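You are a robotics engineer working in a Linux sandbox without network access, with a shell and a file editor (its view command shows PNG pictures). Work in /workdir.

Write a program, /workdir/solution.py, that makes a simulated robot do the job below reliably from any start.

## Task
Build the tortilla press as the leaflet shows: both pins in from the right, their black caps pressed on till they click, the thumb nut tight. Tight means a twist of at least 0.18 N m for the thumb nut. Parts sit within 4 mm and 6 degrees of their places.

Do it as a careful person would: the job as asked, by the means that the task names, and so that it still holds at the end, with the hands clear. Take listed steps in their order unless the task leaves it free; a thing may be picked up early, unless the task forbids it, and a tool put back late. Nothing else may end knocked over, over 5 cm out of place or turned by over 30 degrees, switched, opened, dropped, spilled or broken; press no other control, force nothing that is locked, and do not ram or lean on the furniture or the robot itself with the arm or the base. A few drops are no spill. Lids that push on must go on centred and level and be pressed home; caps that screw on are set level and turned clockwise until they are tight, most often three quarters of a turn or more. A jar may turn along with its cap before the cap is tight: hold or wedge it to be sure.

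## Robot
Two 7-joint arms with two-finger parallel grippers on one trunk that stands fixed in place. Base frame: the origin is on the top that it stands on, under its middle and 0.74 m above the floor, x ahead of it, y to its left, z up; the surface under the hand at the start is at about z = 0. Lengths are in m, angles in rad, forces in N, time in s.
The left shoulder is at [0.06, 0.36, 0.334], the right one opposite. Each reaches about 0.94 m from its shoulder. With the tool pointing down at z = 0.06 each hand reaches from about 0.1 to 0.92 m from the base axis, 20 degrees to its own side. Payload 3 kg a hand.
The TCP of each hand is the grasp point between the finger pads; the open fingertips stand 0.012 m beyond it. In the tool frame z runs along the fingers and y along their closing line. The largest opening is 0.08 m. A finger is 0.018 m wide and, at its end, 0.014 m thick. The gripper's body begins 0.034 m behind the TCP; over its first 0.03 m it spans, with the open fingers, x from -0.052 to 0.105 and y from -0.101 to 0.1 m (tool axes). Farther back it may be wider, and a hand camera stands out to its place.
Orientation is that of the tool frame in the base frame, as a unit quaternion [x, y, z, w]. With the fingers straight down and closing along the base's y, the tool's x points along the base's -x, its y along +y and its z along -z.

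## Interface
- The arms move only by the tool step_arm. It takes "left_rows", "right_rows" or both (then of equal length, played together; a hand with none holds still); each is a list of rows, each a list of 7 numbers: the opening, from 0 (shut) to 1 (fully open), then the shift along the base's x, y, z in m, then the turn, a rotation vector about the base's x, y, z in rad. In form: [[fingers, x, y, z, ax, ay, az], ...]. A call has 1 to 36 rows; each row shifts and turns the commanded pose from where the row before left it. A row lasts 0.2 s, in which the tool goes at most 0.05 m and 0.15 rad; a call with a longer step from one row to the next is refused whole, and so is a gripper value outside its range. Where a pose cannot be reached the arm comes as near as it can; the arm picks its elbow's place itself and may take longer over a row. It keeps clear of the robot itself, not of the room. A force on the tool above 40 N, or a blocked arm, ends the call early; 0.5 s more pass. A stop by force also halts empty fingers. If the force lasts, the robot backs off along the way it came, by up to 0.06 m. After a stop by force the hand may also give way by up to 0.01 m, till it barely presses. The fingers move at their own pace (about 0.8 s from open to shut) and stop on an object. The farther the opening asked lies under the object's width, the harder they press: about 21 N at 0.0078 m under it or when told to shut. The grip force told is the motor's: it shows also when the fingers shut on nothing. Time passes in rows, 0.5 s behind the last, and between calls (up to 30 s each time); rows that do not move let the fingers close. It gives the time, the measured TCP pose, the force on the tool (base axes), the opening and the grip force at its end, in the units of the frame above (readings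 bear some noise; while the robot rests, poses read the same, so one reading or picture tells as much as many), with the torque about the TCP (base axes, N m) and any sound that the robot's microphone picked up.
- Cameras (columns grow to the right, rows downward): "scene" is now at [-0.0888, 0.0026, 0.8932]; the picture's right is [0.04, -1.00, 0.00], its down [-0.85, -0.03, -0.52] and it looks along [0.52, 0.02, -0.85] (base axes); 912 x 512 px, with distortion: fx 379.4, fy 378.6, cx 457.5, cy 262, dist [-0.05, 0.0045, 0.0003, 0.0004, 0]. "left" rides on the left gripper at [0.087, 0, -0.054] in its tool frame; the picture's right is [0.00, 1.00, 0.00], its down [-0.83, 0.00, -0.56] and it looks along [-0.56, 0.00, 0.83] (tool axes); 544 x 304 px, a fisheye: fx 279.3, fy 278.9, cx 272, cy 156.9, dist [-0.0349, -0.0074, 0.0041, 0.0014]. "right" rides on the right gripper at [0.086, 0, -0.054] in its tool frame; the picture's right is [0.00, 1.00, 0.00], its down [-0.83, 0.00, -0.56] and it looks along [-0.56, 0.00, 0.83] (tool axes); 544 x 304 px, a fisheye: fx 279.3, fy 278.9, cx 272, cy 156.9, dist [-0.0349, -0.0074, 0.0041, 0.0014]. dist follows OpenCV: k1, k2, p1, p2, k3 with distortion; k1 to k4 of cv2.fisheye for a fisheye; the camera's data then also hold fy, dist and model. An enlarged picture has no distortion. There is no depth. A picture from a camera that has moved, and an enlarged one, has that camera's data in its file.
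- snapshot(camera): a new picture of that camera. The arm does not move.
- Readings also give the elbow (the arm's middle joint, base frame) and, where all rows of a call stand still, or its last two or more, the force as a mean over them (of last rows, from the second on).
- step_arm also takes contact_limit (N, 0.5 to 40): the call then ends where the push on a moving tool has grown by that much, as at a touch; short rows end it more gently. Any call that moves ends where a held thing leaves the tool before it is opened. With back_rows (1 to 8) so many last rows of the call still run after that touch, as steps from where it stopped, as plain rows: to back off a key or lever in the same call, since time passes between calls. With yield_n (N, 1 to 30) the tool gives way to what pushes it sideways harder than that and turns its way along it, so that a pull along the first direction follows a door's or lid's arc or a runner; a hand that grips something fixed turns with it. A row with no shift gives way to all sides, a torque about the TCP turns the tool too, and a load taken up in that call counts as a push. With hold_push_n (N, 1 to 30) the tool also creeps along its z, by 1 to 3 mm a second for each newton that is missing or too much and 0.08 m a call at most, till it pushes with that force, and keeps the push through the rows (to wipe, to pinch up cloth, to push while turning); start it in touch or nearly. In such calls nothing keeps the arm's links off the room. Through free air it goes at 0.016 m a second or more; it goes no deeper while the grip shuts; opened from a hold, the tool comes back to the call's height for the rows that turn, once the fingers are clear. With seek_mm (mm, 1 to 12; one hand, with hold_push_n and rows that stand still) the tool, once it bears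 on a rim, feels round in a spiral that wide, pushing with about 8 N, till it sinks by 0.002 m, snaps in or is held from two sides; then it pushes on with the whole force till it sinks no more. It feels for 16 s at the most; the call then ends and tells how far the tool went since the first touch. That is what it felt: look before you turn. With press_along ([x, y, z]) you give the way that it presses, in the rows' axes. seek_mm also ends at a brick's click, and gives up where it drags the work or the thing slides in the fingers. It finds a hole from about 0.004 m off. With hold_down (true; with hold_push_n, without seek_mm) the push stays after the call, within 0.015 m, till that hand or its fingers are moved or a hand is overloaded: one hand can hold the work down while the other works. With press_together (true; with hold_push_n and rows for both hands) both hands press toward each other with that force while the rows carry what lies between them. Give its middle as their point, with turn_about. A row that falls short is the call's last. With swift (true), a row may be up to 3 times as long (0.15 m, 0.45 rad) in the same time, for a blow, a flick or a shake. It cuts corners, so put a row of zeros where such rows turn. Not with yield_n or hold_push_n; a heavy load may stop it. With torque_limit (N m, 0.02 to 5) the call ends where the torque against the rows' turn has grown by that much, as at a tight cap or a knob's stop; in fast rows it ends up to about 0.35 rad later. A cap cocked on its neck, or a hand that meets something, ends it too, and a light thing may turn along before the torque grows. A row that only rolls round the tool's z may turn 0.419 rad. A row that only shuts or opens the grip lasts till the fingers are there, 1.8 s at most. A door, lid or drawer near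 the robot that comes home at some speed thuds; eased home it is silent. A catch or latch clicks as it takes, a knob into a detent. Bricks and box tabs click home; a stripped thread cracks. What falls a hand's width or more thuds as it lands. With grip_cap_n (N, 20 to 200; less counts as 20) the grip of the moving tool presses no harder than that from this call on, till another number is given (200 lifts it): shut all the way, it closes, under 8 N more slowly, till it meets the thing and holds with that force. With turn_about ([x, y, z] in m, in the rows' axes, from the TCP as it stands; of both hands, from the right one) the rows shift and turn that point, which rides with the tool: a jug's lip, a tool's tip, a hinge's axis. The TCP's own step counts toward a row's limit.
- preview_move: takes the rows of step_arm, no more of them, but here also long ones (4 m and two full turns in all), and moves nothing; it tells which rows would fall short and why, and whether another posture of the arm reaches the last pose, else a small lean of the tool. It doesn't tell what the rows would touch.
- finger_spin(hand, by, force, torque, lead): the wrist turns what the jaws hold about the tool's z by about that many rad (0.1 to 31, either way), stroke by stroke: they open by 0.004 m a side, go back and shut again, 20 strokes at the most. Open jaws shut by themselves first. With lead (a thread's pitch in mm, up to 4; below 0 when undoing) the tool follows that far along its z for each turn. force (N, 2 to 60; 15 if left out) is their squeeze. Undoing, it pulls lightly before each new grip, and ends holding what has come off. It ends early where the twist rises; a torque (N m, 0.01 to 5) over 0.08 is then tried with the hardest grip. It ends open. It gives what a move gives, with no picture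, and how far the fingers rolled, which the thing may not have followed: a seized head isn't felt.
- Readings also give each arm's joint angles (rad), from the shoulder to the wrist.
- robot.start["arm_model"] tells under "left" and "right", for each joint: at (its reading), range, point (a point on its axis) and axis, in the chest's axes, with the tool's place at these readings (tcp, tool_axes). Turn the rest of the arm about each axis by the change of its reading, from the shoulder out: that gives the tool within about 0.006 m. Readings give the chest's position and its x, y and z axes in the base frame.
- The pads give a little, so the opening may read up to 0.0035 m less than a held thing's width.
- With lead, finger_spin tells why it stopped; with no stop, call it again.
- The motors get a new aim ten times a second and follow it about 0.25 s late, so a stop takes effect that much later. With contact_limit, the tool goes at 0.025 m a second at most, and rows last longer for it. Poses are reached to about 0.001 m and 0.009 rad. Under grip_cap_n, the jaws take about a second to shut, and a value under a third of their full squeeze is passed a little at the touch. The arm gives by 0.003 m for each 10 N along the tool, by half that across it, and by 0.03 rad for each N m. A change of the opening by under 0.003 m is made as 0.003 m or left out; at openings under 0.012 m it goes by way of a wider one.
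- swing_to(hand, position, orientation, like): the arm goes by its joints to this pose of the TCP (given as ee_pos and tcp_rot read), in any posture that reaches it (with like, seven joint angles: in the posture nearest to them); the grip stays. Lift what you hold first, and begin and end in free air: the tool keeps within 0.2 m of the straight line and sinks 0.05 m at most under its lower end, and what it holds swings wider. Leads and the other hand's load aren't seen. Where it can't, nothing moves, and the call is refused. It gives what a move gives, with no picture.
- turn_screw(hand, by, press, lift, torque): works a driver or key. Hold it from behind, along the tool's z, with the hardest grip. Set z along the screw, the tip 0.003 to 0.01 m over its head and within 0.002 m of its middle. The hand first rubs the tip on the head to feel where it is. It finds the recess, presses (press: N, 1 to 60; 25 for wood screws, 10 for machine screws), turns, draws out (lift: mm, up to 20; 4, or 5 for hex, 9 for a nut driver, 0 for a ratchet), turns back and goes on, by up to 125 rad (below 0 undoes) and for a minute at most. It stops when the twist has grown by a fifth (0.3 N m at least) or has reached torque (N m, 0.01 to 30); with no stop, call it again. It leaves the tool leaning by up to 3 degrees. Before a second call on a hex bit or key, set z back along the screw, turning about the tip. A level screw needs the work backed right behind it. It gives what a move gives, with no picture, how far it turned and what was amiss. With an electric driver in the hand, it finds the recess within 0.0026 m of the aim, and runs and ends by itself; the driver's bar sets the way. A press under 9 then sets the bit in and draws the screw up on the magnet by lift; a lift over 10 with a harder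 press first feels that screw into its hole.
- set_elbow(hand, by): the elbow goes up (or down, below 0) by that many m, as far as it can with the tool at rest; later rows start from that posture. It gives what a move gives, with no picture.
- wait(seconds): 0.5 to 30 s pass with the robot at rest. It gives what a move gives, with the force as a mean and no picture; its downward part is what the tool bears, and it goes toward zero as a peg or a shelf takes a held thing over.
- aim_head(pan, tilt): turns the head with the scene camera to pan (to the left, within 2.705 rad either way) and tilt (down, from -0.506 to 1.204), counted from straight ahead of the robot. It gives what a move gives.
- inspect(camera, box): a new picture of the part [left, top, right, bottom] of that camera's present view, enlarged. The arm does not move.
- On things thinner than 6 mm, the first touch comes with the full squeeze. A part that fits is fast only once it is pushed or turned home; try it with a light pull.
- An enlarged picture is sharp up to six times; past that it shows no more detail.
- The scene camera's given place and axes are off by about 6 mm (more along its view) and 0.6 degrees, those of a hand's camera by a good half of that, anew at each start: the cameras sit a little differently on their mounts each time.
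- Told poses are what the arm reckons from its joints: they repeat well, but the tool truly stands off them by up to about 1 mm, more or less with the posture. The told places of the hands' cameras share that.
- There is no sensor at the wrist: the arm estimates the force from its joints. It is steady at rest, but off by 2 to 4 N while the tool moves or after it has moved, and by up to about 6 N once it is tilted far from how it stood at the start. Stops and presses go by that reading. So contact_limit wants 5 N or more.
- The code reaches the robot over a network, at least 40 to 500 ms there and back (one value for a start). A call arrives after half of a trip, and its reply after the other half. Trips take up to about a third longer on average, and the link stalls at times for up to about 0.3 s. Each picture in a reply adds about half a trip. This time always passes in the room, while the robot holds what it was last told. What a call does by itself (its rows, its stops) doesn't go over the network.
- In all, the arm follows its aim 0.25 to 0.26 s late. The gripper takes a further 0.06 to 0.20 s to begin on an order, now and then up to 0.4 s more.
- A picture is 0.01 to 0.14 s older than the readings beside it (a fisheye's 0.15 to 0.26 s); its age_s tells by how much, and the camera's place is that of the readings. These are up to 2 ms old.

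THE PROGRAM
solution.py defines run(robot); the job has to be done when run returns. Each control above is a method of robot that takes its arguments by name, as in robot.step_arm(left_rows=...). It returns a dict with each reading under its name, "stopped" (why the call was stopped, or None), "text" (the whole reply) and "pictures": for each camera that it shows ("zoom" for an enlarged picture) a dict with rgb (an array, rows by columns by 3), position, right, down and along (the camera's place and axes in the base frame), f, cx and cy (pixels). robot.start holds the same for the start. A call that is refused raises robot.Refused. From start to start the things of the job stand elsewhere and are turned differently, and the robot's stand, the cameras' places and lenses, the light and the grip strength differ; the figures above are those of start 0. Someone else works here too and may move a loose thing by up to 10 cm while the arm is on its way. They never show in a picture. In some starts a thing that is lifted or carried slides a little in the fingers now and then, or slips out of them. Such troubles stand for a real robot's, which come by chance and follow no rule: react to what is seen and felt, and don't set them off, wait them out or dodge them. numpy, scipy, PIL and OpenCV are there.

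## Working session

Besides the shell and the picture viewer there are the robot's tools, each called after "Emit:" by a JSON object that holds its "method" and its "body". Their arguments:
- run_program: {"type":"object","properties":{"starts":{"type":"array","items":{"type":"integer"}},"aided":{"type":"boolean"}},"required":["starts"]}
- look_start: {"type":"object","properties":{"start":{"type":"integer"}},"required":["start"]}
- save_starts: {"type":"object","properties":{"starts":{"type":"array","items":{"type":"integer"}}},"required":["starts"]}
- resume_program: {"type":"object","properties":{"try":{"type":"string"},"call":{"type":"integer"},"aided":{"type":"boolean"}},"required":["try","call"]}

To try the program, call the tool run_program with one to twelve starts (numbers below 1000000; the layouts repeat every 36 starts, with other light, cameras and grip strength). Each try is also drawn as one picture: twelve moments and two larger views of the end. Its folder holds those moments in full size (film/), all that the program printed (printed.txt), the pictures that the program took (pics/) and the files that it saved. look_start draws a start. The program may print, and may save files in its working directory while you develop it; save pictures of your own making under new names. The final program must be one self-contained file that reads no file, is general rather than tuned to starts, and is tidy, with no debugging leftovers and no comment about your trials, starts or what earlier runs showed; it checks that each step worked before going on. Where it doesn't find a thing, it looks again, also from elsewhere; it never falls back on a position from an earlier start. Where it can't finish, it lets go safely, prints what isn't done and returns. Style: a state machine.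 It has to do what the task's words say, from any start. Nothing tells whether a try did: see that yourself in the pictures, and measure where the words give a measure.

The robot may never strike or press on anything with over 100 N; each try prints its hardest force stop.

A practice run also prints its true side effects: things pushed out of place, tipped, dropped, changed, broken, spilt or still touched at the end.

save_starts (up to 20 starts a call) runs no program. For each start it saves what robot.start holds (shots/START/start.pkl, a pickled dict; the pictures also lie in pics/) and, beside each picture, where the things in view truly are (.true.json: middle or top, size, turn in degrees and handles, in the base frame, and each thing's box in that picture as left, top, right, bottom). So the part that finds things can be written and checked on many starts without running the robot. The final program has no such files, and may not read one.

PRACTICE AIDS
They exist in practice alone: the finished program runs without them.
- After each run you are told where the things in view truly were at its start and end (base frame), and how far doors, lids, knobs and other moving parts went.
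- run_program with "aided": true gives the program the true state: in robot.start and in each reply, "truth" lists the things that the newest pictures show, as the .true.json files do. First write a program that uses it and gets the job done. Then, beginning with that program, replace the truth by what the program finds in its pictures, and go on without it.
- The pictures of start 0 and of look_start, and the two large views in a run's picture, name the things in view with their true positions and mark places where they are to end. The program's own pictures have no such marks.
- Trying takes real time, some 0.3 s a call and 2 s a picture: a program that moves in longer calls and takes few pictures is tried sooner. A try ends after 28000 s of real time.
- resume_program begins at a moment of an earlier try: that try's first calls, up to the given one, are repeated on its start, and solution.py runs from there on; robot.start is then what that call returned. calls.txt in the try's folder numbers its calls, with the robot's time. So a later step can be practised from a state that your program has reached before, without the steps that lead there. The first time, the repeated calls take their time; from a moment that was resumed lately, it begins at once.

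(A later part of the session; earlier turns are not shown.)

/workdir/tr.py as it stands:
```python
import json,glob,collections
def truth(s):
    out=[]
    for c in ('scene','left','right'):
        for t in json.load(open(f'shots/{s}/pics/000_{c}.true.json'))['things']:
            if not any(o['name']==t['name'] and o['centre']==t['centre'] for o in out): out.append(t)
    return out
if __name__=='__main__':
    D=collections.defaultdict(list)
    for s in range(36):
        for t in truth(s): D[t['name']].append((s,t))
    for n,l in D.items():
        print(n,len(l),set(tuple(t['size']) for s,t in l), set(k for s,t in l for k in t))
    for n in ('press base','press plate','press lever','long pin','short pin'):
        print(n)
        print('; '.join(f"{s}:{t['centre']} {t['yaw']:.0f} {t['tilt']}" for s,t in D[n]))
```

View /workdir/v/leaf0.png

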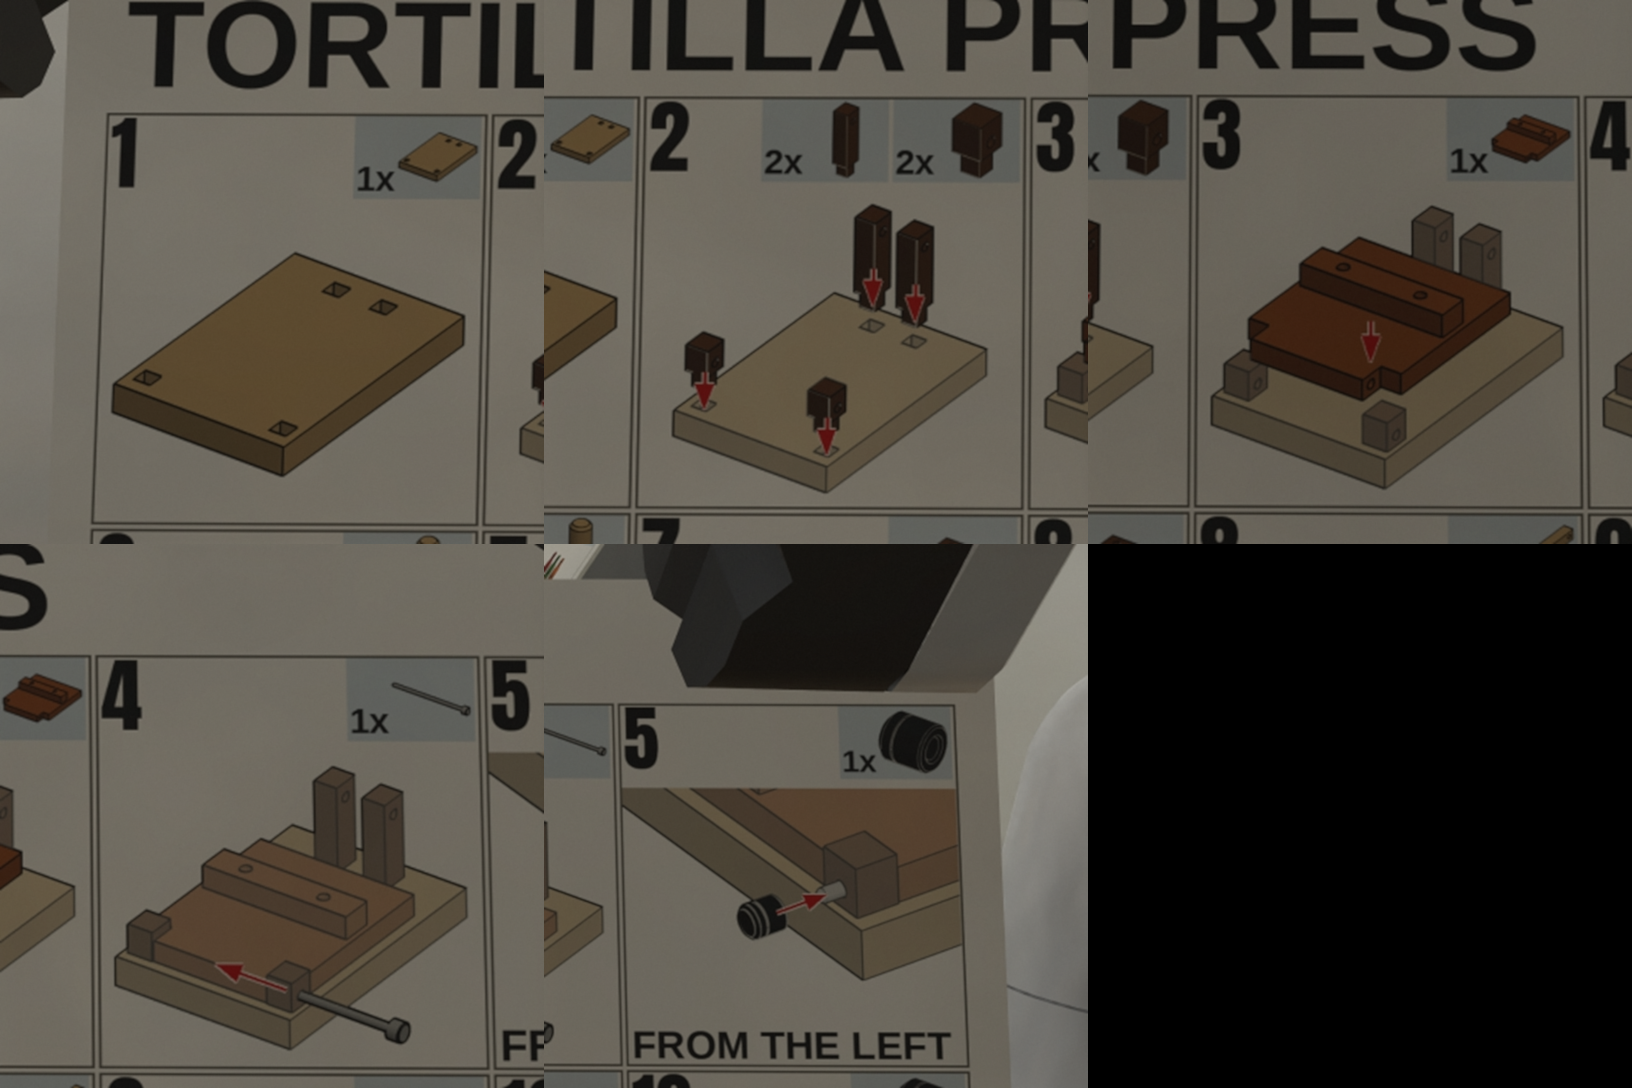

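View /workdir/v/leaf1.png

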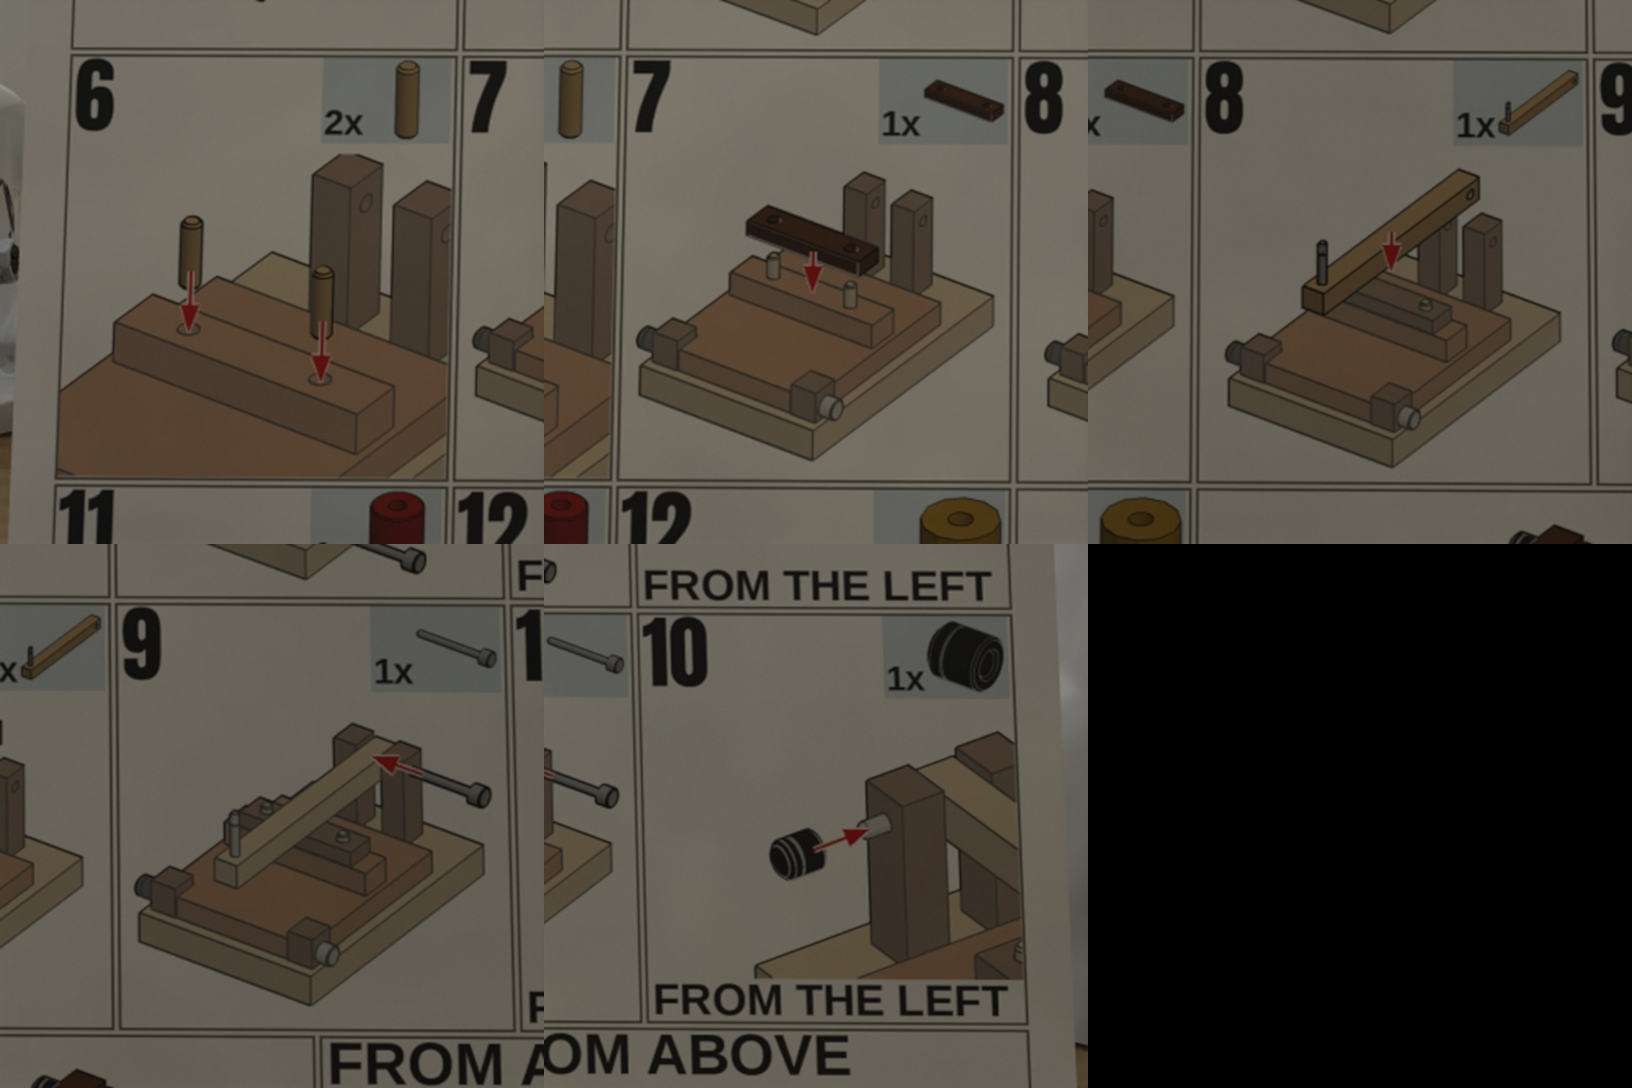

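View /workdir/v/leaf2.png

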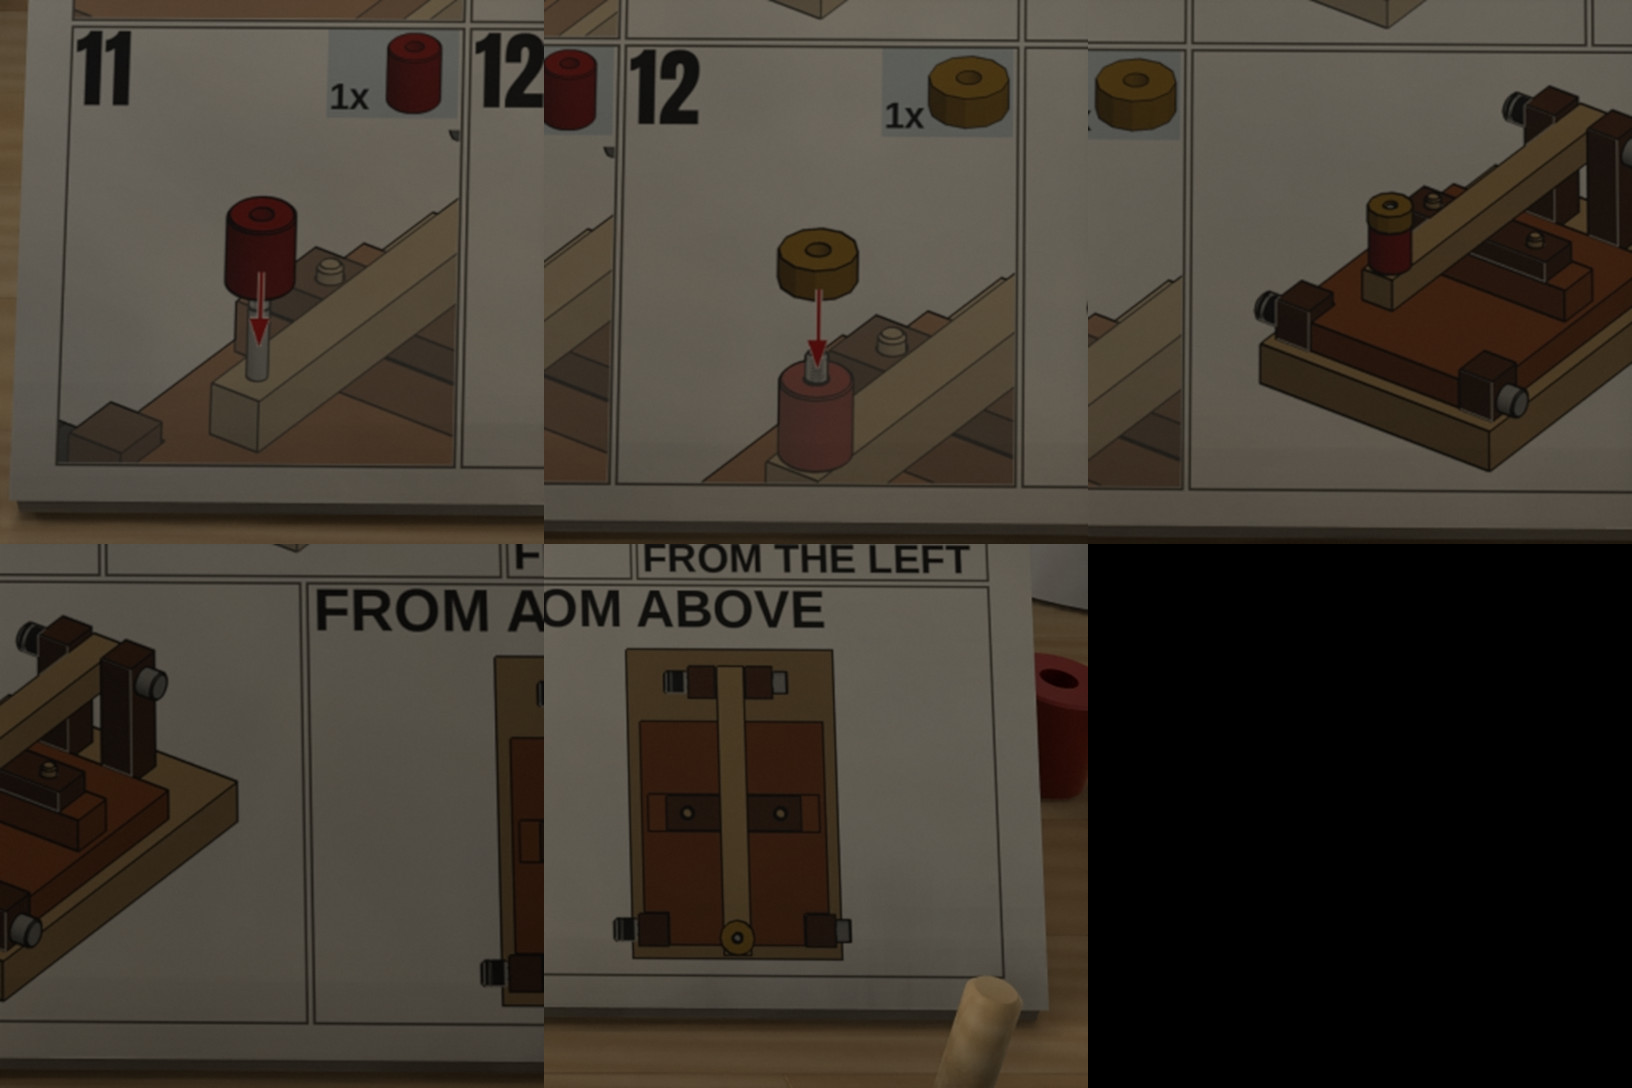

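```bash
cd /workdir
mkdir -p dev; cat > dev/xl.py <<'E'
import numpy as np, pickle, time
from scipy.spatial.transform import Rotation as Rot
from PIL import Image
R0=Rot.from_quat([0,1,0,0])
def ori(yaw,tilt=0):
    # tilt>0: camera side up
    return Rot.from_euler('z',yaw,degrees=True)*Rot.from_euler('y',-tilt,degrees=True)*R0
def proj(c,P):
    d=np.asarray(P)-c['position']; x,y,z=d@c['right'],d@c['down'],d@c['along']
    if c.get('model')=='fisheye':
        r=np.hypot(x,y); t=np.arctan2(r,z); k=c['dist']; td=t*(1+k[0]*t**2+k[1]*t**4+k[2]*t**6+k[3]*t**8)
        return c['cx']+c['f']*td*x/r, c['cy']+c['fy']*td*y/r
    if c.get('model')=='radial':
        a,b=x/z,y/z; r2=a*a+b*b; k=c['dist']; s=1+k[0]*r2+k[1]*r2*r2
        return c['cx']+c['f']*a*s, c['cy']+c['fy']*b*s
    return c['cx']+c['f']*x/z, c['cy']+c['f']*y/z
class X:
    def __init__(s,robot):
        s.r=robot; s.st=robot.start; s.mount={}; s.log=[]
        for h in ('left','right'):
            c=s.st['pictures'].get(h)
            if c is None: continue
            R=Rot.from_quat(s.st[h+'_tcp_rot']); p=np.array(s.st[h+'_ee_pos'])
            s.mount[h]={**c,**{k:R.inv().apply(c[k]) for k in('right','down','along')},'position':R.inv().apply(c['position']-p)}
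    def pose(s,h): return np.array(s.st[h+'_ee_pos']),Rot.from_quat(s.st[h+'_tcp_rot'])
    def cam(s,h):
        if h=='scene': return s.r.start['pictures']['scene']
        p,R=s.pose(h); c=s.mount[h]
        return {**c,**{k:R.apply(c[k]) for k in('right','down','along')},'position':p+R.apply(c['position'])}
    def swing(s,h,p,R,**k):
        s.st=s.r.swing_to(hand=h,position=[float(v) for v in p],orientation=[float(v) for v in R.as_quat()],**k); return s.st
    def line(s,h,p,R=None,g=1,step=0.04,**k):
        p0,R0_=s.pose(h); R=R or R0_; d=np.array(p)-p0; w=(R*R0_.inv()).as_rotvec()
        n=int(max(1,np.ceil(np.linalg.norm(d)/step),np.ceil(np.linalg.norm(w)/0.14)))
        s.st=s.r.step_arm(**{h+'_rows':[[g,*map(float,d/n),*map(float,w/n)]]*n},**k); return s.st
    def look(s,h,P,dist,yaw,tilt=0):
        R=ori(yaw,tilt); a=R.apply([-0.5,0,0.866]); cp=np.array(P)-a*dist
        s.swing(h,cp-R.apply([0.087,0,-0.054]),R)
    def zoom(s,h,P,size,name):
        c=s.cam(h); u,v=proj(c,P); w=c['f']*size/np.linalg.norm(np.array(P)-c['position'])/2
        hh=w if h!='scene' else w*512/912
        H,W=c['rgb'].shape[:2]
        r=s.r.inspect(camera=h,box=[float(max(0,u-w)),float(max(0,v-hh)),float(min(W,u+w)),float(min(H,v+hh))])
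        z=r['pictures']['zoom']; s.log.append(dict(name=name,cam=h,pic=z,st={k:v for k,v in s.st.items() if k!='pictures'}))
        Image.fromarray(z['rgb']).save(name+'.png'); return z
    def save(s): pickle.dump(s.log,open('log.pkl','wb'))
E
cat > solution.py <<'E'
import sys; sys.path.insert(0,'/workdir/dev')
from xl import *
def run(robot):
    x=X(robot); T=robot.start['truth']; T=T['things'] if isinstance(T,dict) else T
    print(T[0]); t0=time.time()
    x.swing('left',[0.45,0.36,0.33],ori(0))
    k=0
    for t in T:
        n=t['name']; P=np.array(t['centre'])
        if n in('short post','pin cap'):
            for yaw,tilt in((0,-15),(80,15),(-80,15)):
                try:
                    x.look('right',P,0.22,yaw,tilt)
                    x.zoom('right',P,0.07,f'{k:02d}_{n[:5]}'); k+=1
                except robot.Refused as e: print(e)
    x.save(); print(time.time()-t0)
E
```

```text
(no output)
```

Emit:
{"method": "run_program", "body": {"starts": [0,1], "aided": true}}

```text
start 0: the program ran to its end; ended at 47 s after 25 calls; force stops 0; side effects: none; picture: runs/006_start0/film.png
truly, at the start (base frame, m): short post middle [0.763, -0.335, 0.013], turned -110.0 degrees; tall post middle [0.62, -0.196, 0.058], turned 90.0 degrees; short post middle [0.671, -0.046, 0.013], turned -9.0 degrees; tall post middle [0.62, -0.136, 0.058], turned 90.0 degrees; press plate middle [0.498, -0.276, 0.027], turned 176.0 degrees; dowel middle [0.356, 0.252, 0.005], turned 95.0 degrees; dowel middle [0.356, 0.36, 0.005], turned 85.0 degrees; pressure block middle [0.474, 0.205, 0.013], turned 73.0 degrees; press lever middle [0.55, 0.29, 0.038], turned -180.0 degrees; red grip middle [0.246, 0.263, 0.015], turned 10.0 degrees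; long pin middle [0.67, 0.288, 0.022], turned 83.0 degrees; short pin middle [0.615, 0.256, 0.022], turned 88.0 degrees; thumb nut middle [0.38, 0.41, 0.012], turned 167.0 degrees; pin cap middle [0.684, -0.251, 0.015], turned -175.0 degrees; pin cap middle [0.715, -0.197, 0.012], turned -3.0 degrees; press base middle [0.53, 0.024, 0.016], turned 90.0 degrees
truly, at the end (base frame, m): short post middle [0.763, -0.335, 0.013], turned -110.0 degrees; tall post middle [0.618, -0.194, 0.058], turned 91.0 degrees; short post middle [0.671, -0.046, 0.013], turned -9.0 degrees; tall post middle [0.608, -0.09, 0.04], turned 90.0 degrees; press plate middle [0.496, -0.275, 0.027], turned 176.0 degrees; dowel middle [0.356, 0.252, 0.005], turned 95.0 degrees; dowel middle [0.356, 0.36, 0.005], turned 85.0 degrees; pressure block middle [0.474, 0.205, 0.013], turned 73.0 degrees; press lever middle [0.55, 0.29, 0.038], turned -180.0 degrees; red grip middle [0.246, 0.263, 0.015], turned 10.0 degrees; long pin middle [0.67, 0.288, 0.022], turned 83.0 degrees; short pin middle [0.615, 0.256, 0.022], turned 88.0 degrees; thumb nut middle [0.38, 0.41, 0.012], turned 167.0 degrees; pin cap middle [0.682, -0.248, 0.015], turned -174.0 degrees; pin cap middle [0.714, -0.195, 0.012], turned -7.0 degrees; post board middle [0.538, -0.224, 0.013], turned 91.0 degrees
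{'name': 'short post', 'centre': [0.763, -0.335, 0.013], 'size': [0.024, 0.026, 0.046], 'yaw': -110.0, 'tilt': 90, 'foot_top_z': [0.0, 0.026]}
38.07204246520996

start 1: the program ran to its end; ended at 48 s after 25 calls; force stops 0; side effects: none; picture: runs/006_start1/film.png
truly, at the start (base frame, m): short post middle [0.65, -0.35, 0.029], turned 29.0 degrees; tall post middle [0.569, -0.213, 0.058], turned 92.0 degrees; short post middle [0.496, -0.138, 0.029], turned -46.0 degrees; tall post middle [0.566, -0.153, 0.058], turned 92.0 degrees; press plate middle [0.425, -0.311, 0.027], turned 174.0 degrees; dowel middle [0.372, 0.334, 0.024], turned -10.0 degrees; dowel middle [0.329, 0.187, 0.024], turned -31.0 degrees; pressure block middle [0.397, 0.14, 0.012], turned -179.0 degrees; press lever middle [0.5, 0.29, 0.038], turned 180.0 degrees; red grip middle [0.204, 0.272, 0.015], turned -132.0 degrees; long pin middle [0.62, 0.288, 0.022], turned 82.0 degrees; short pin middle [0.565, 0.256, 0.022], turned 88.0 degrees; thumb nut middle [0.34, 0.398, 0.012], turned 23.0 degrees; pin cap middle [0.632, -0.304, 0.015], turned -42.0 degrees; pin cap middle [0.677, -0.235, 0.009], turned -93.0 degrees; post board middle [0.49, -0.247, 0.013], turned 92.0 degrees
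truly, at the end (base frame, m): short post middle [0.65, -0.35, 0.029], turned 29.0 degrees; tall post middle [0.569, -0.213, 0.058], turned 92.0 degrees; short post middle [0.496, -0.138, 0.029], turned -46.0 degrees; tall post middle [0.566, -0.153, 0.058], turned 92.0 degrees; press plate middle [0.425, -0.311, 0.027], turned 174.0 degrees; dowel middle [0.372, 0.334, 0.024], turned -10.0 degrees; dowel middle [0.329, 0.187, 0.024], turned -31.0 degrees; pressure block middle [0.397, 0.14, 0.012], turned -179.0 degrees; press lever middle [0.5, 0.29, 0.038], turned 180.0 degrees; red grip middle [0.204, 0.272, 0.015], turned -132.0 degrees; long pin middle [0.62, 0.288, 0.022], turned 82.0 degrees; short pin middle [0.565, 0.256, 0.022], turned 88.0 degrees; thumb nut middle [0.34, 0.398, 0.012], turned 23.0 degrees; pin cap middle [0.632, -0.304, 0.015], turned -42.0 degrees; pin cap middle [0.677, -0.235, 0.009], turned -93.0 degrees; post board middle [0.49, -0.247, 0.013], turned 92.0 degrees
{'name': 'short post', 'centre': [0.65, -0.35, 0.029], 'size': [0.024, 0.026, 0.046], 'yaw': 29.0, 'tilt': 0, 'foot_top_z': [0.006, 0.052]}
36.38524580001831
```

```bash
cd /workdir; cat > mont.py <<'E'
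import sys,glob
from PIL import Image, ImageDraw
out,cols,size=sys.argv[1],int(sys.argv[2]),int(sys.argv[3]); fs=sys.argv[4:]
g=0.7
ims=[Image.open(f).convert('RGB') for f in fs]
h=max(int(size*i.size[1]/i.size[0]) for i in ims)
im=Image.new('RGB',(cols*size,h*((len(fs)+cols-1)//cols)))
for i,(a,f) in enumerate(zip(ims,fs)):
    a=a.resize((size,int(size*a.size[1]/a.size[0])),Image.LANCZOS).point(lambda v:int(255*(v/255)**g))
    ImageDraw.Draw(a).text((3,3),f.split('/')[-1][:-4],fill='yellow')
    im.paste(a,(size*(i%cols),h*(i//cols)))
im.save(out)
E
ls -la --time-style=full-iso runs/00[6-9]*/ | grep -E "solution|log|printed|runs"; python3 mont.py v/a.png 6 320 runs/00[67]*/[0-9]*.png
```

```text
runs/006_start0/:
-rw-r--r-- 1 agent agent 10707012 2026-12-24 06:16:17.589121548 +0000 log.pkl
-rw-r--r-- 1 agent agent      161 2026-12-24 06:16:17.589121548 +0000 printed.txt
-rw-r--r-- 1 agent agent      632 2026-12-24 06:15:38.633220038 +0000 solution.py
runs/006_start1/:
-rw-r--r-- 1 agent agent 10706961 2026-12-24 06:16:15.933121622 +0000 log.pkl
-rw-r--r-- 1 agent agent      158 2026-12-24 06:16:15.933121622 +0000 printed.txt
-rw-r--r-- 1 agent agent      632 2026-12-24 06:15:38.823263036 +0000 solution.py
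```

View /workdir/v/a.png

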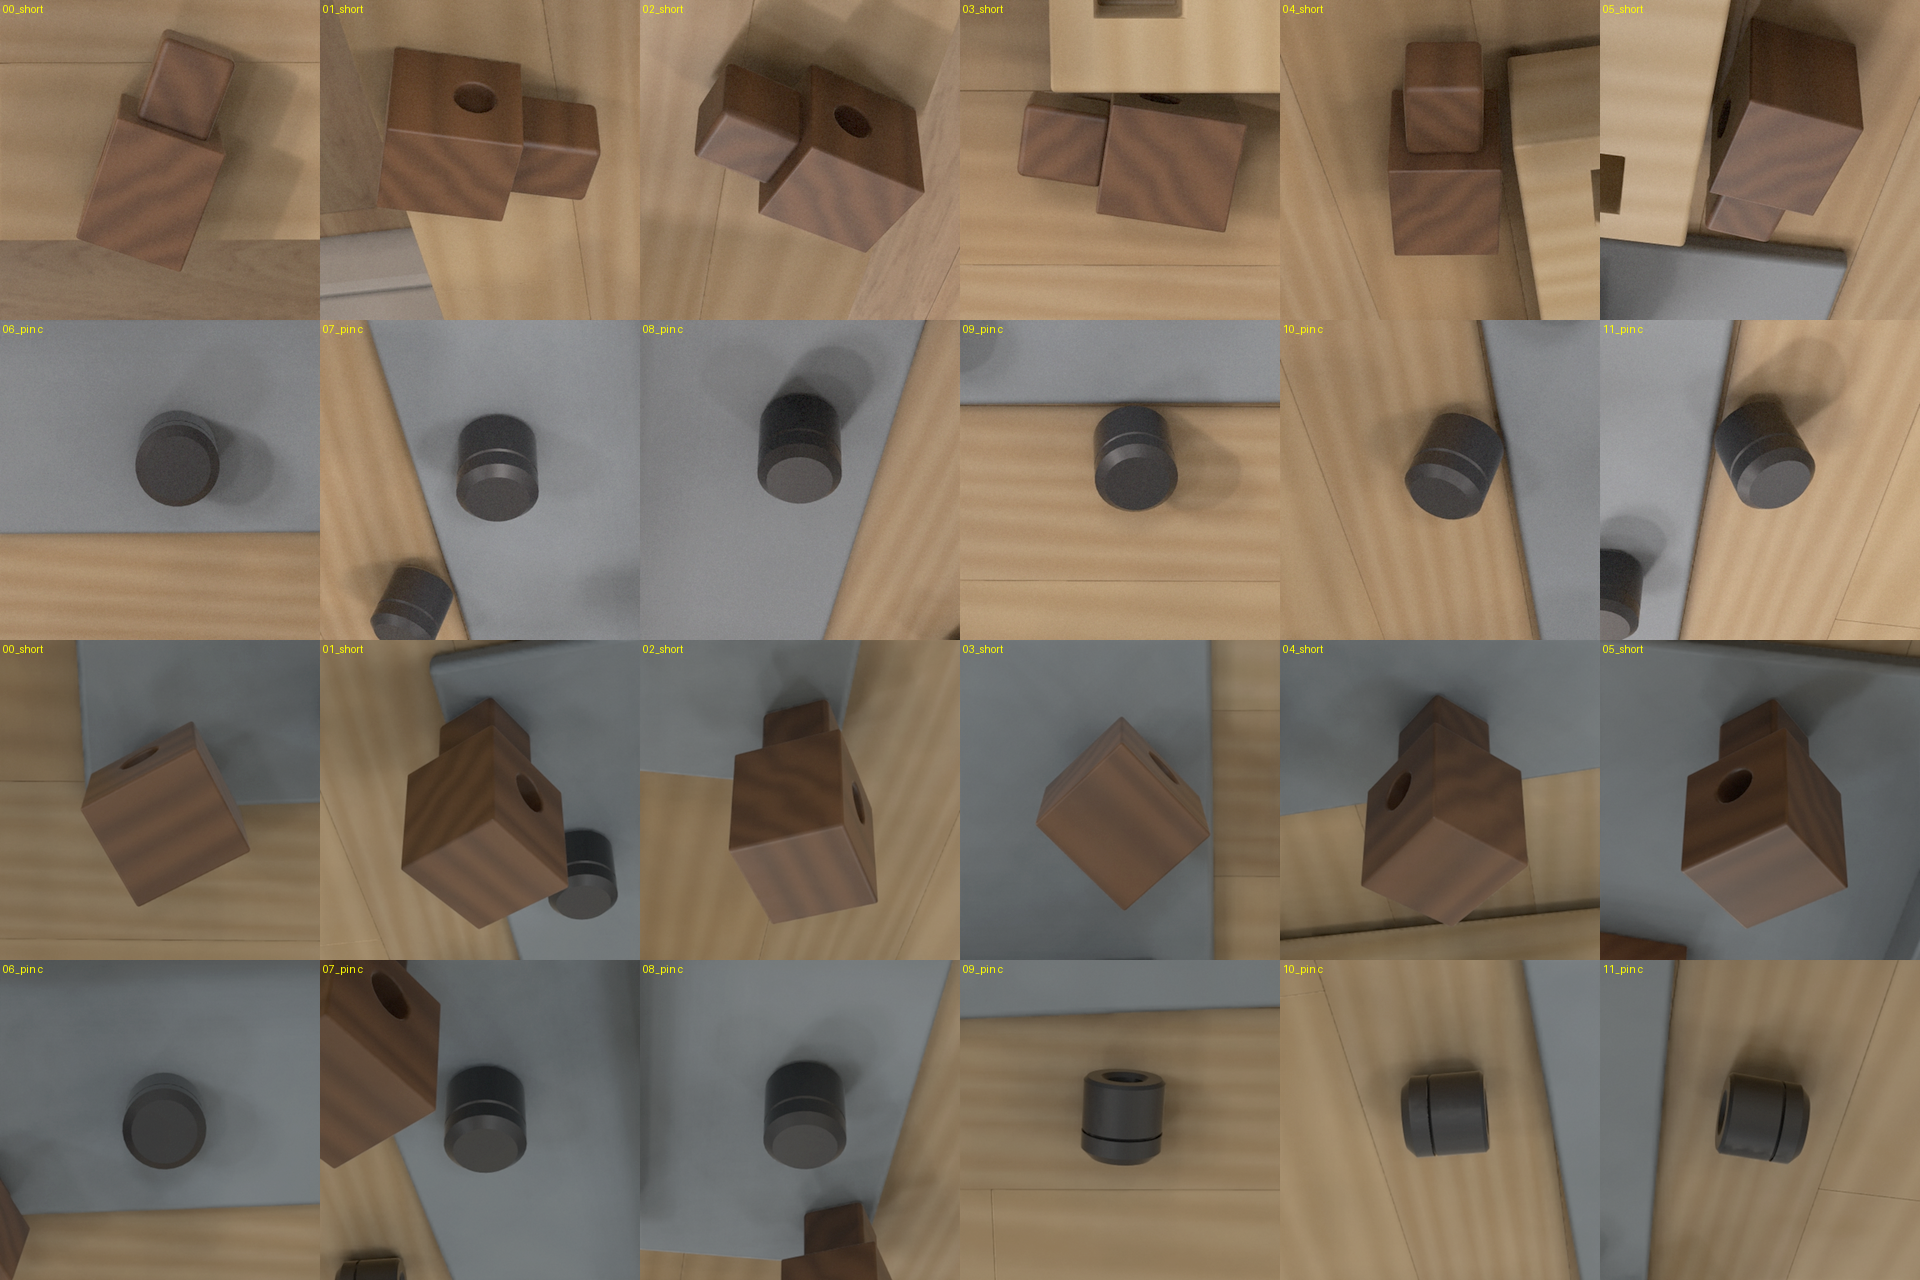

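```bash
cd /workdir; cat > solution.py <<'E'
import sys,os; sys.path.insert(0,'/workdir/dev')
from xl import *
def run(robot):
    x=X(robot); T=robot.start['truth']; S=int(os.getcwd().split('start')[-1]); t0=time.time(); k=0
    def g(n): return np.array([t for t in T if t['name']==n][0]['centre'])
    def multi(h,n,P,size,dist=0.3,views=((0,-15),(80,15),(-80,15))):
        nonlocal k
        for yaw,tilt in views:
            try:
                x.look(h,P,dist,yaw,tilt)
                for q,(PP,ss) in enumerate(size):
                    x.zoom(h,np.array(P)+PP,ss,f'{k:02d}_{n}{q}')
                k+=1
            except robot.Refused as e: print(e)
    if S==2:
        # gripper seen from the other hand
        x.swing('right',[0.5,-0.15,0.33],ori(0))
        x.swing('left',[0.5,0.17,0.30],ori(-90,56))
        for yaw in (0,45,90,135,180,-45,-90):
            x.swing('right',[0.5,-0.15,0.33],ori(yaw))
            x.zoom('left',[0.5,-0.15,0.42],0.34,f'{k:02d}_h{yaw}'); 
            x.zoom('left',[0.5,-0.15,0.35],0.14,f'{k:02d}_f{yaw}'); k+=1
        x.swing('right',[0.5,-0.15,0.33],ori(90,80))
        x.zoom('left',[0.5,-0.17,0.36],0.28,f'{k:02d}_front'); k+=1
        for w in (1,0.3,0):
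            x.st=robot.step_arm(right_rows=[[w,0,0,0,0,0,0]]*3); print(x.st['right_gripper_width'])
            p,R=x.pose('right')
            x.zoom('left',p,0.12,f'{k:02d}_front{w}')
            for s in(-1,1): x.zoom('right',p+R.apply([0,s*(0.04*w+0.005),0]),0.045,f'{k:02d}_own{w}_{s}')
            k+=1
    if S==4:
        x.swing('right',[0.45,-0.36,0.33],ori(0))
        z=np.zeros(3)
        multi('left','lpin',g('long pin'),[(z,0.22),([0,0.08,0],0.06),([0,-0.07,0],0.06),([-0.055,-0.03,0],0.11)],views=((0,-15),(0,20),(80,15),(-80,15)))
        multi('left','lever',g('press lever'),[(z,0.26),([0,0.1,0],0.08),([0,-0.1,-0.02],0.06)],views=((0,-15),(0,20),(-80,15)))
        multi('left','block',g('pressure block'),[(z,0.13)])
        multi('left','grip',g('red grip'),[(z,0.06)],0.25)
        multi('left','nut',g('thumb nut'),[(z,0.06)],0.25,views=((0,-15),(0,15),(80,15)))
        multi('left','dowel',g('dowel'),[(z,0.06),([0.03,-0.05,0],0.12)],0.25,views=((0,-15),(-80,15)))
    if S==5:
        x.swing('left',[0.45,0.36,0.33],ori(0))
        z=np.zeros(3)
        multi('right','plate',g('press plate'),[(z,0.24),([0.075,0.05,-0.01],0.07),([0.075,-0.05,-0.01],0.07),([-0.01,0,0.02],0.15)],0.32,views=((0,-15),(0,20),(80,15),(-80,15)))
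        multi('right','tall',g('tall post'),[(z,0.13),([0,-0.03,-0.03],0.26)],0.32,views=((0,-15),(0,20),(80,15),(-80,15)))
        multi('right','base',[0.48,0.024,0.032],[(z,0.3),([0.105,0.067,0],0.06),([0.105,-0.067,0],0.06),([-0.1,0,0],0.09)],0.32,views=((0,-15),(80,15),(-80,15)))
    x.save(); print(time.time()-t0)
E
```

```text
(no output)
```

Emit:
{"method": "run_program", "body": {"starts": [2,4,5], "aided": true}}

```text
start 2: the program ran to its end; ended at 41 s after 37 calls; force stops 0; side effects: none; picture: runs/007_start2/film.png
truly, at the start (base frame, m): short post middle [0.64, -0.148, 0.029], turned -14.0 degrees; tall post middle [0.585, -0.211, 0.058], turned 92.0 degrees; short post middle [0.645, -0.318, 0.029], turned 10.0 degrees; tall post middle [0.583, -0.151, 0.058], turned 92.0 degrees; press plate middle [0.432, -0.268, 0.027], turned -174.0 degrees; dowel middle [0.333, 0.186, 0.024], turned 67.0 degrees; dowel middle [0.297, 0.357, 0.018], turned -55.0 degrees; pressure block middle [0.435, 0.254, 0.013], turned 90.0 degrees; press lever middle [0.5, 0.29, 0.038], turned -180.0 degrees; red grip middle [0.344, 0.266, 0.021], turned -25.0 degrees; long pin middle [0.62, 0.288, 0.022], turned 78.0 degrees; short pin middle [0.565, 0.256, 0.022], turned 87.0 degrees; thumb nut middle [0.314, 0.432, 0.009], turned -75.0 degrees; pin cap middle [0.645, -0.279, 0.015], turned 92.0 degrees; pin cap middle [0.608, -0.09, 0.009], turned 10.0 degrees; pin board middle [0.49, 0.284, 0.012], turned 90.0 degrees
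truly, at the end (base frame, m): short post middle [0.64, -0.148, 0.029], turned -14.0 degrees; tall post middle [0.585, -0.211, 0.058], turned 92.0 degrees; short post middle [0.645, -0.318, 0.029], turned 10.0 degrees; tall post middle [0.583, -0.151, 0.058], turned 92.0 degrees; press plate middle [0.432, -0.268, 0.027], turned -174.0 degrees; dowel middle [0.333, 0.186, 0.024], turned 67.0 degrees; dowel middle [0.297, 0.357, 0.018], turned -55.0 degrees; pressure block middle [0.435, 0.254, 0.013], turned 90.0 degrees; press lever middle [0.5, 0.29, 0.038], turned -180.0 degrees; red grip middle [0.344, 0.266, 0.021], turned -25.0 degrees; long pin middle [0.62, 0.288, 0.022], turned 78.0 degrees; short pin middle [0.565, 0.256, 0.022], turned 87.0 degrees; thumb nut middle [0.314, 0.432, 0.009], turned -75.0 degrees; pin cap middle [0.645, -0.279, 0.015], turned 92.0 degrees; pin cap middle [0.608, -0.09, 0.009], turned 10.0 degrees; post board middle [0.506, -0.244, 0.013], turned 92.0 degrees
0.08
0.0235
0.0
50.722819328308105

start 4: the program ran to its end; ended at 76 s after 57 calls; force stops 1, the hardest at 40 N; side effects: none; picture: runs/007_start4/film.png
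truly, at the start (base frame, m): short post middle [0.649, -0.151, 0.029], turned 116.0 degrees; tall post middle [0.577, -0.222, 0.058], turned 89.0 degrees; short post middle [0.631, -0.292, 0.029], turned -52.0 degrees; tall post middle [0.579, -0.162, 0.058], turned 89.0 degrees; press plate middle [0.424, -0.34, 0.027], turned -143.0 degrees; dowel middle [0.339, 0.279, 0.024], turned -128.0 degrees; dowel middle [0.328, 0.221, 0.024], turned 34.0 degrees; pressure block middle [0.429, 0.197, 0.013], turned -58.0 degrees; press lever middle [0.5, 0.29, 0.038], turned -180.0 degrees; red grip middle [0.44, 0.278, 0.021], turned -3.0 degrees; long pin middle [0.62, 0.288, 0.022], turned 75.0 degrees; short pin middle [0.565, 0.256, 0.022], turned 86.0 degrees; thumb nut middle [0.369, 0.431, 0.01], turned 7.0 degrees; pin cap middle [0.652, -0.337, 0.015], turned -67.0 degrees; pin cap middle [0.65, -0.212, 0.015], turned -47.0 degrees; press base middle [0.48, 0.024, 0.016], turned 90.0 degrees
truly, at the end (base frame, m): short post middle [0.649, -0.151, 0.029], turned 116.0 degrees; tall post middle [0.577, -0.222, 0.058], turned 89.0 degrees; short post middle [0.631, -0.292, 0.029], turned -52.0 degrees; tall post middle [0.579, -0.162, 0.058], turned 89.0 degrees; press plate middle [0.424, -0.34, 0.027], turned -143.0 degrees; dowel middle [0.339, 0.279, 0.024], turned -128.0 degrees; dowel middle [0.328, 0.221, 0.024], turned 34.0 degrees; pressure block middle [0.429, 0.197, 0.013], turned -58.0 degrees; press lever middle [0.5, 0.29, 0.038], turned -180.0 degrees; red grip middle [0.44, 0.278, 0.021], turned -3.0 degrees; long pin middle [0.62, 0.288, 0.022], turned 75.0 degrees; short pin middle [0.565, 0.256, 0.022], turned 86.0 degrees; thumb nut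 middle [0.369, 0.431, 0.01], turned 7.0 degrees; pin cap middle [0.652, -0.337, 0.015], turned -67.0 degrees; pin cap middle [0.65, -0.212, 0.015], turned -47.0 degrees; pin board middle [0.49, 0.284, 0.012], turned 90.0 degrees
-130.02190319955633 is not a number from 0 to 304
89.7279269695282

start 5: the program ran to its end; ended at 62 s after 48 calls; force stops 0; side effects: none; picture: runs/007_start5/film.png
truly, at the start (base frame, m): short post middle [0.622, -0.363, 0.019], turned 83.0 degrees; tall post middle [0.573, -0.238, 0.058], turned 87.0 degrees; short post middle [0.662, -0.144, 0.029], turned 85.0 degrees; tall post middle [0.576, -0.178, 0.058], turned 87.0 degrees; press plate middle [0.43, -0.259, 0.027], turned 87.0 degrees; dowel middle [0.285, 0.265, 0.018], turned -30.0 degrees; dowel middle [0.367, 0.155, 0.024], turned -17.0 degrees; pressure block middle [0.446, 0.203, 0.013], turned 77.0 degrees; press lever middle [0.5, 0.29, 0.038], turned -180.0 degrees; red grip middle [0.337, 0.369, 0.021], turned -9.0 degrees; long pin middle [0.62, 0.288, 0.022], turned 68.0 degrees; short pin middle [0.565, 0.256, 0.022], turned 85.0 degrees; thumb nut middle [0.286, 0.449, 0.006], turned -42.0 degrees; pin cap middle [0.67, -0.355, 0.009], turned 90.0 degrees; pin cap middle [0.627, -0.199, 0.015], turned -100.0 degrees; post board middle [0.491, -0.263, 0.013], turned 87.0 degrees
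truly, at the end (base frame, m): short post middle [0.622, -0.363, 0.019], turned 83.0 degrees; tall post middle [0.573, -0.238, 0.058], turned 87.0 degrees; short post middle [0.662, -0.144, 0.029], turned 85.0 degrees; tall post middle [0.576, -0.178, 0.058], turned 87.0 degrees; press plate middle [0.43, -0.259, 0.027], turned 87.0 degrees; dowel middle [0.285, 0.265, 0.018], turned -30.0 degrees; dowel middle [0.367, 0.155, 0.024], turned -17.0 degrees; pressure block middle [0.446, 0.203, 0.013], turned 77.0 degrees; press lever middle [0.5, 0.29, 0.038], turned -180.0 degrees; red grip middle [0.337, 0.369, 0.021], turned -9.0 degrees; long pin middle [0.62, 0.288, 0.022], turned 68.0 degrees; short pin middle [0.565, 0.256, 0.022], turned 85.0 degrees; thumb nut middle [0.286, 0.449, 0.006], turned -42.0 degrees; pin cap middle [0.67, -0.355, 0.009], turned 90.0 degrees; pin cap middle [0.627, -0.199, 0.015], turned -100.0 degrees; press base middle [0.48, 0.024, 0.016], turned 90.0 degrees
76.89356446266174
```

```bash
cd /workdir; ls -la --time-style=full-iso runs/007*/ | grep -E "solution|log|runs"; python3 mont.py v/a.png 5 390 runs/007_start2/[0-9]*.png;  python3 mont.py v/b.png 7 280 runs/007_start4/[0-9]*.png;  python3 mont.py v/c.png 7 280 runs/007_start5/[0-9]*.png
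```

```text
runs/007_start2/:
-rw-r--r--  1 agent agent 21367185 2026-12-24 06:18:11.537116431 +0000 log.pkl
-rw-r--r--  1 agent agent     2744 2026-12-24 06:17:20.043200429 +0000 solution.py
runs/007_start4/:
-rw-r--r--  1 agent agent 32938856 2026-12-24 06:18:51.413114640 +0000 log.pkl
-rw-r--r--  1 agent agent     2744 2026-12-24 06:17:21.007812244 +0000 solution.py
runs/007_start5/:
-rw-r--r--  1 agent agent 32025412 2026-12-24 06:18:36.181115324 +0000 log.pkl
-rw-r--r--  1 agent agent     2744 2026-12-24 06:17:18.499042766 +0000 solution.py
```

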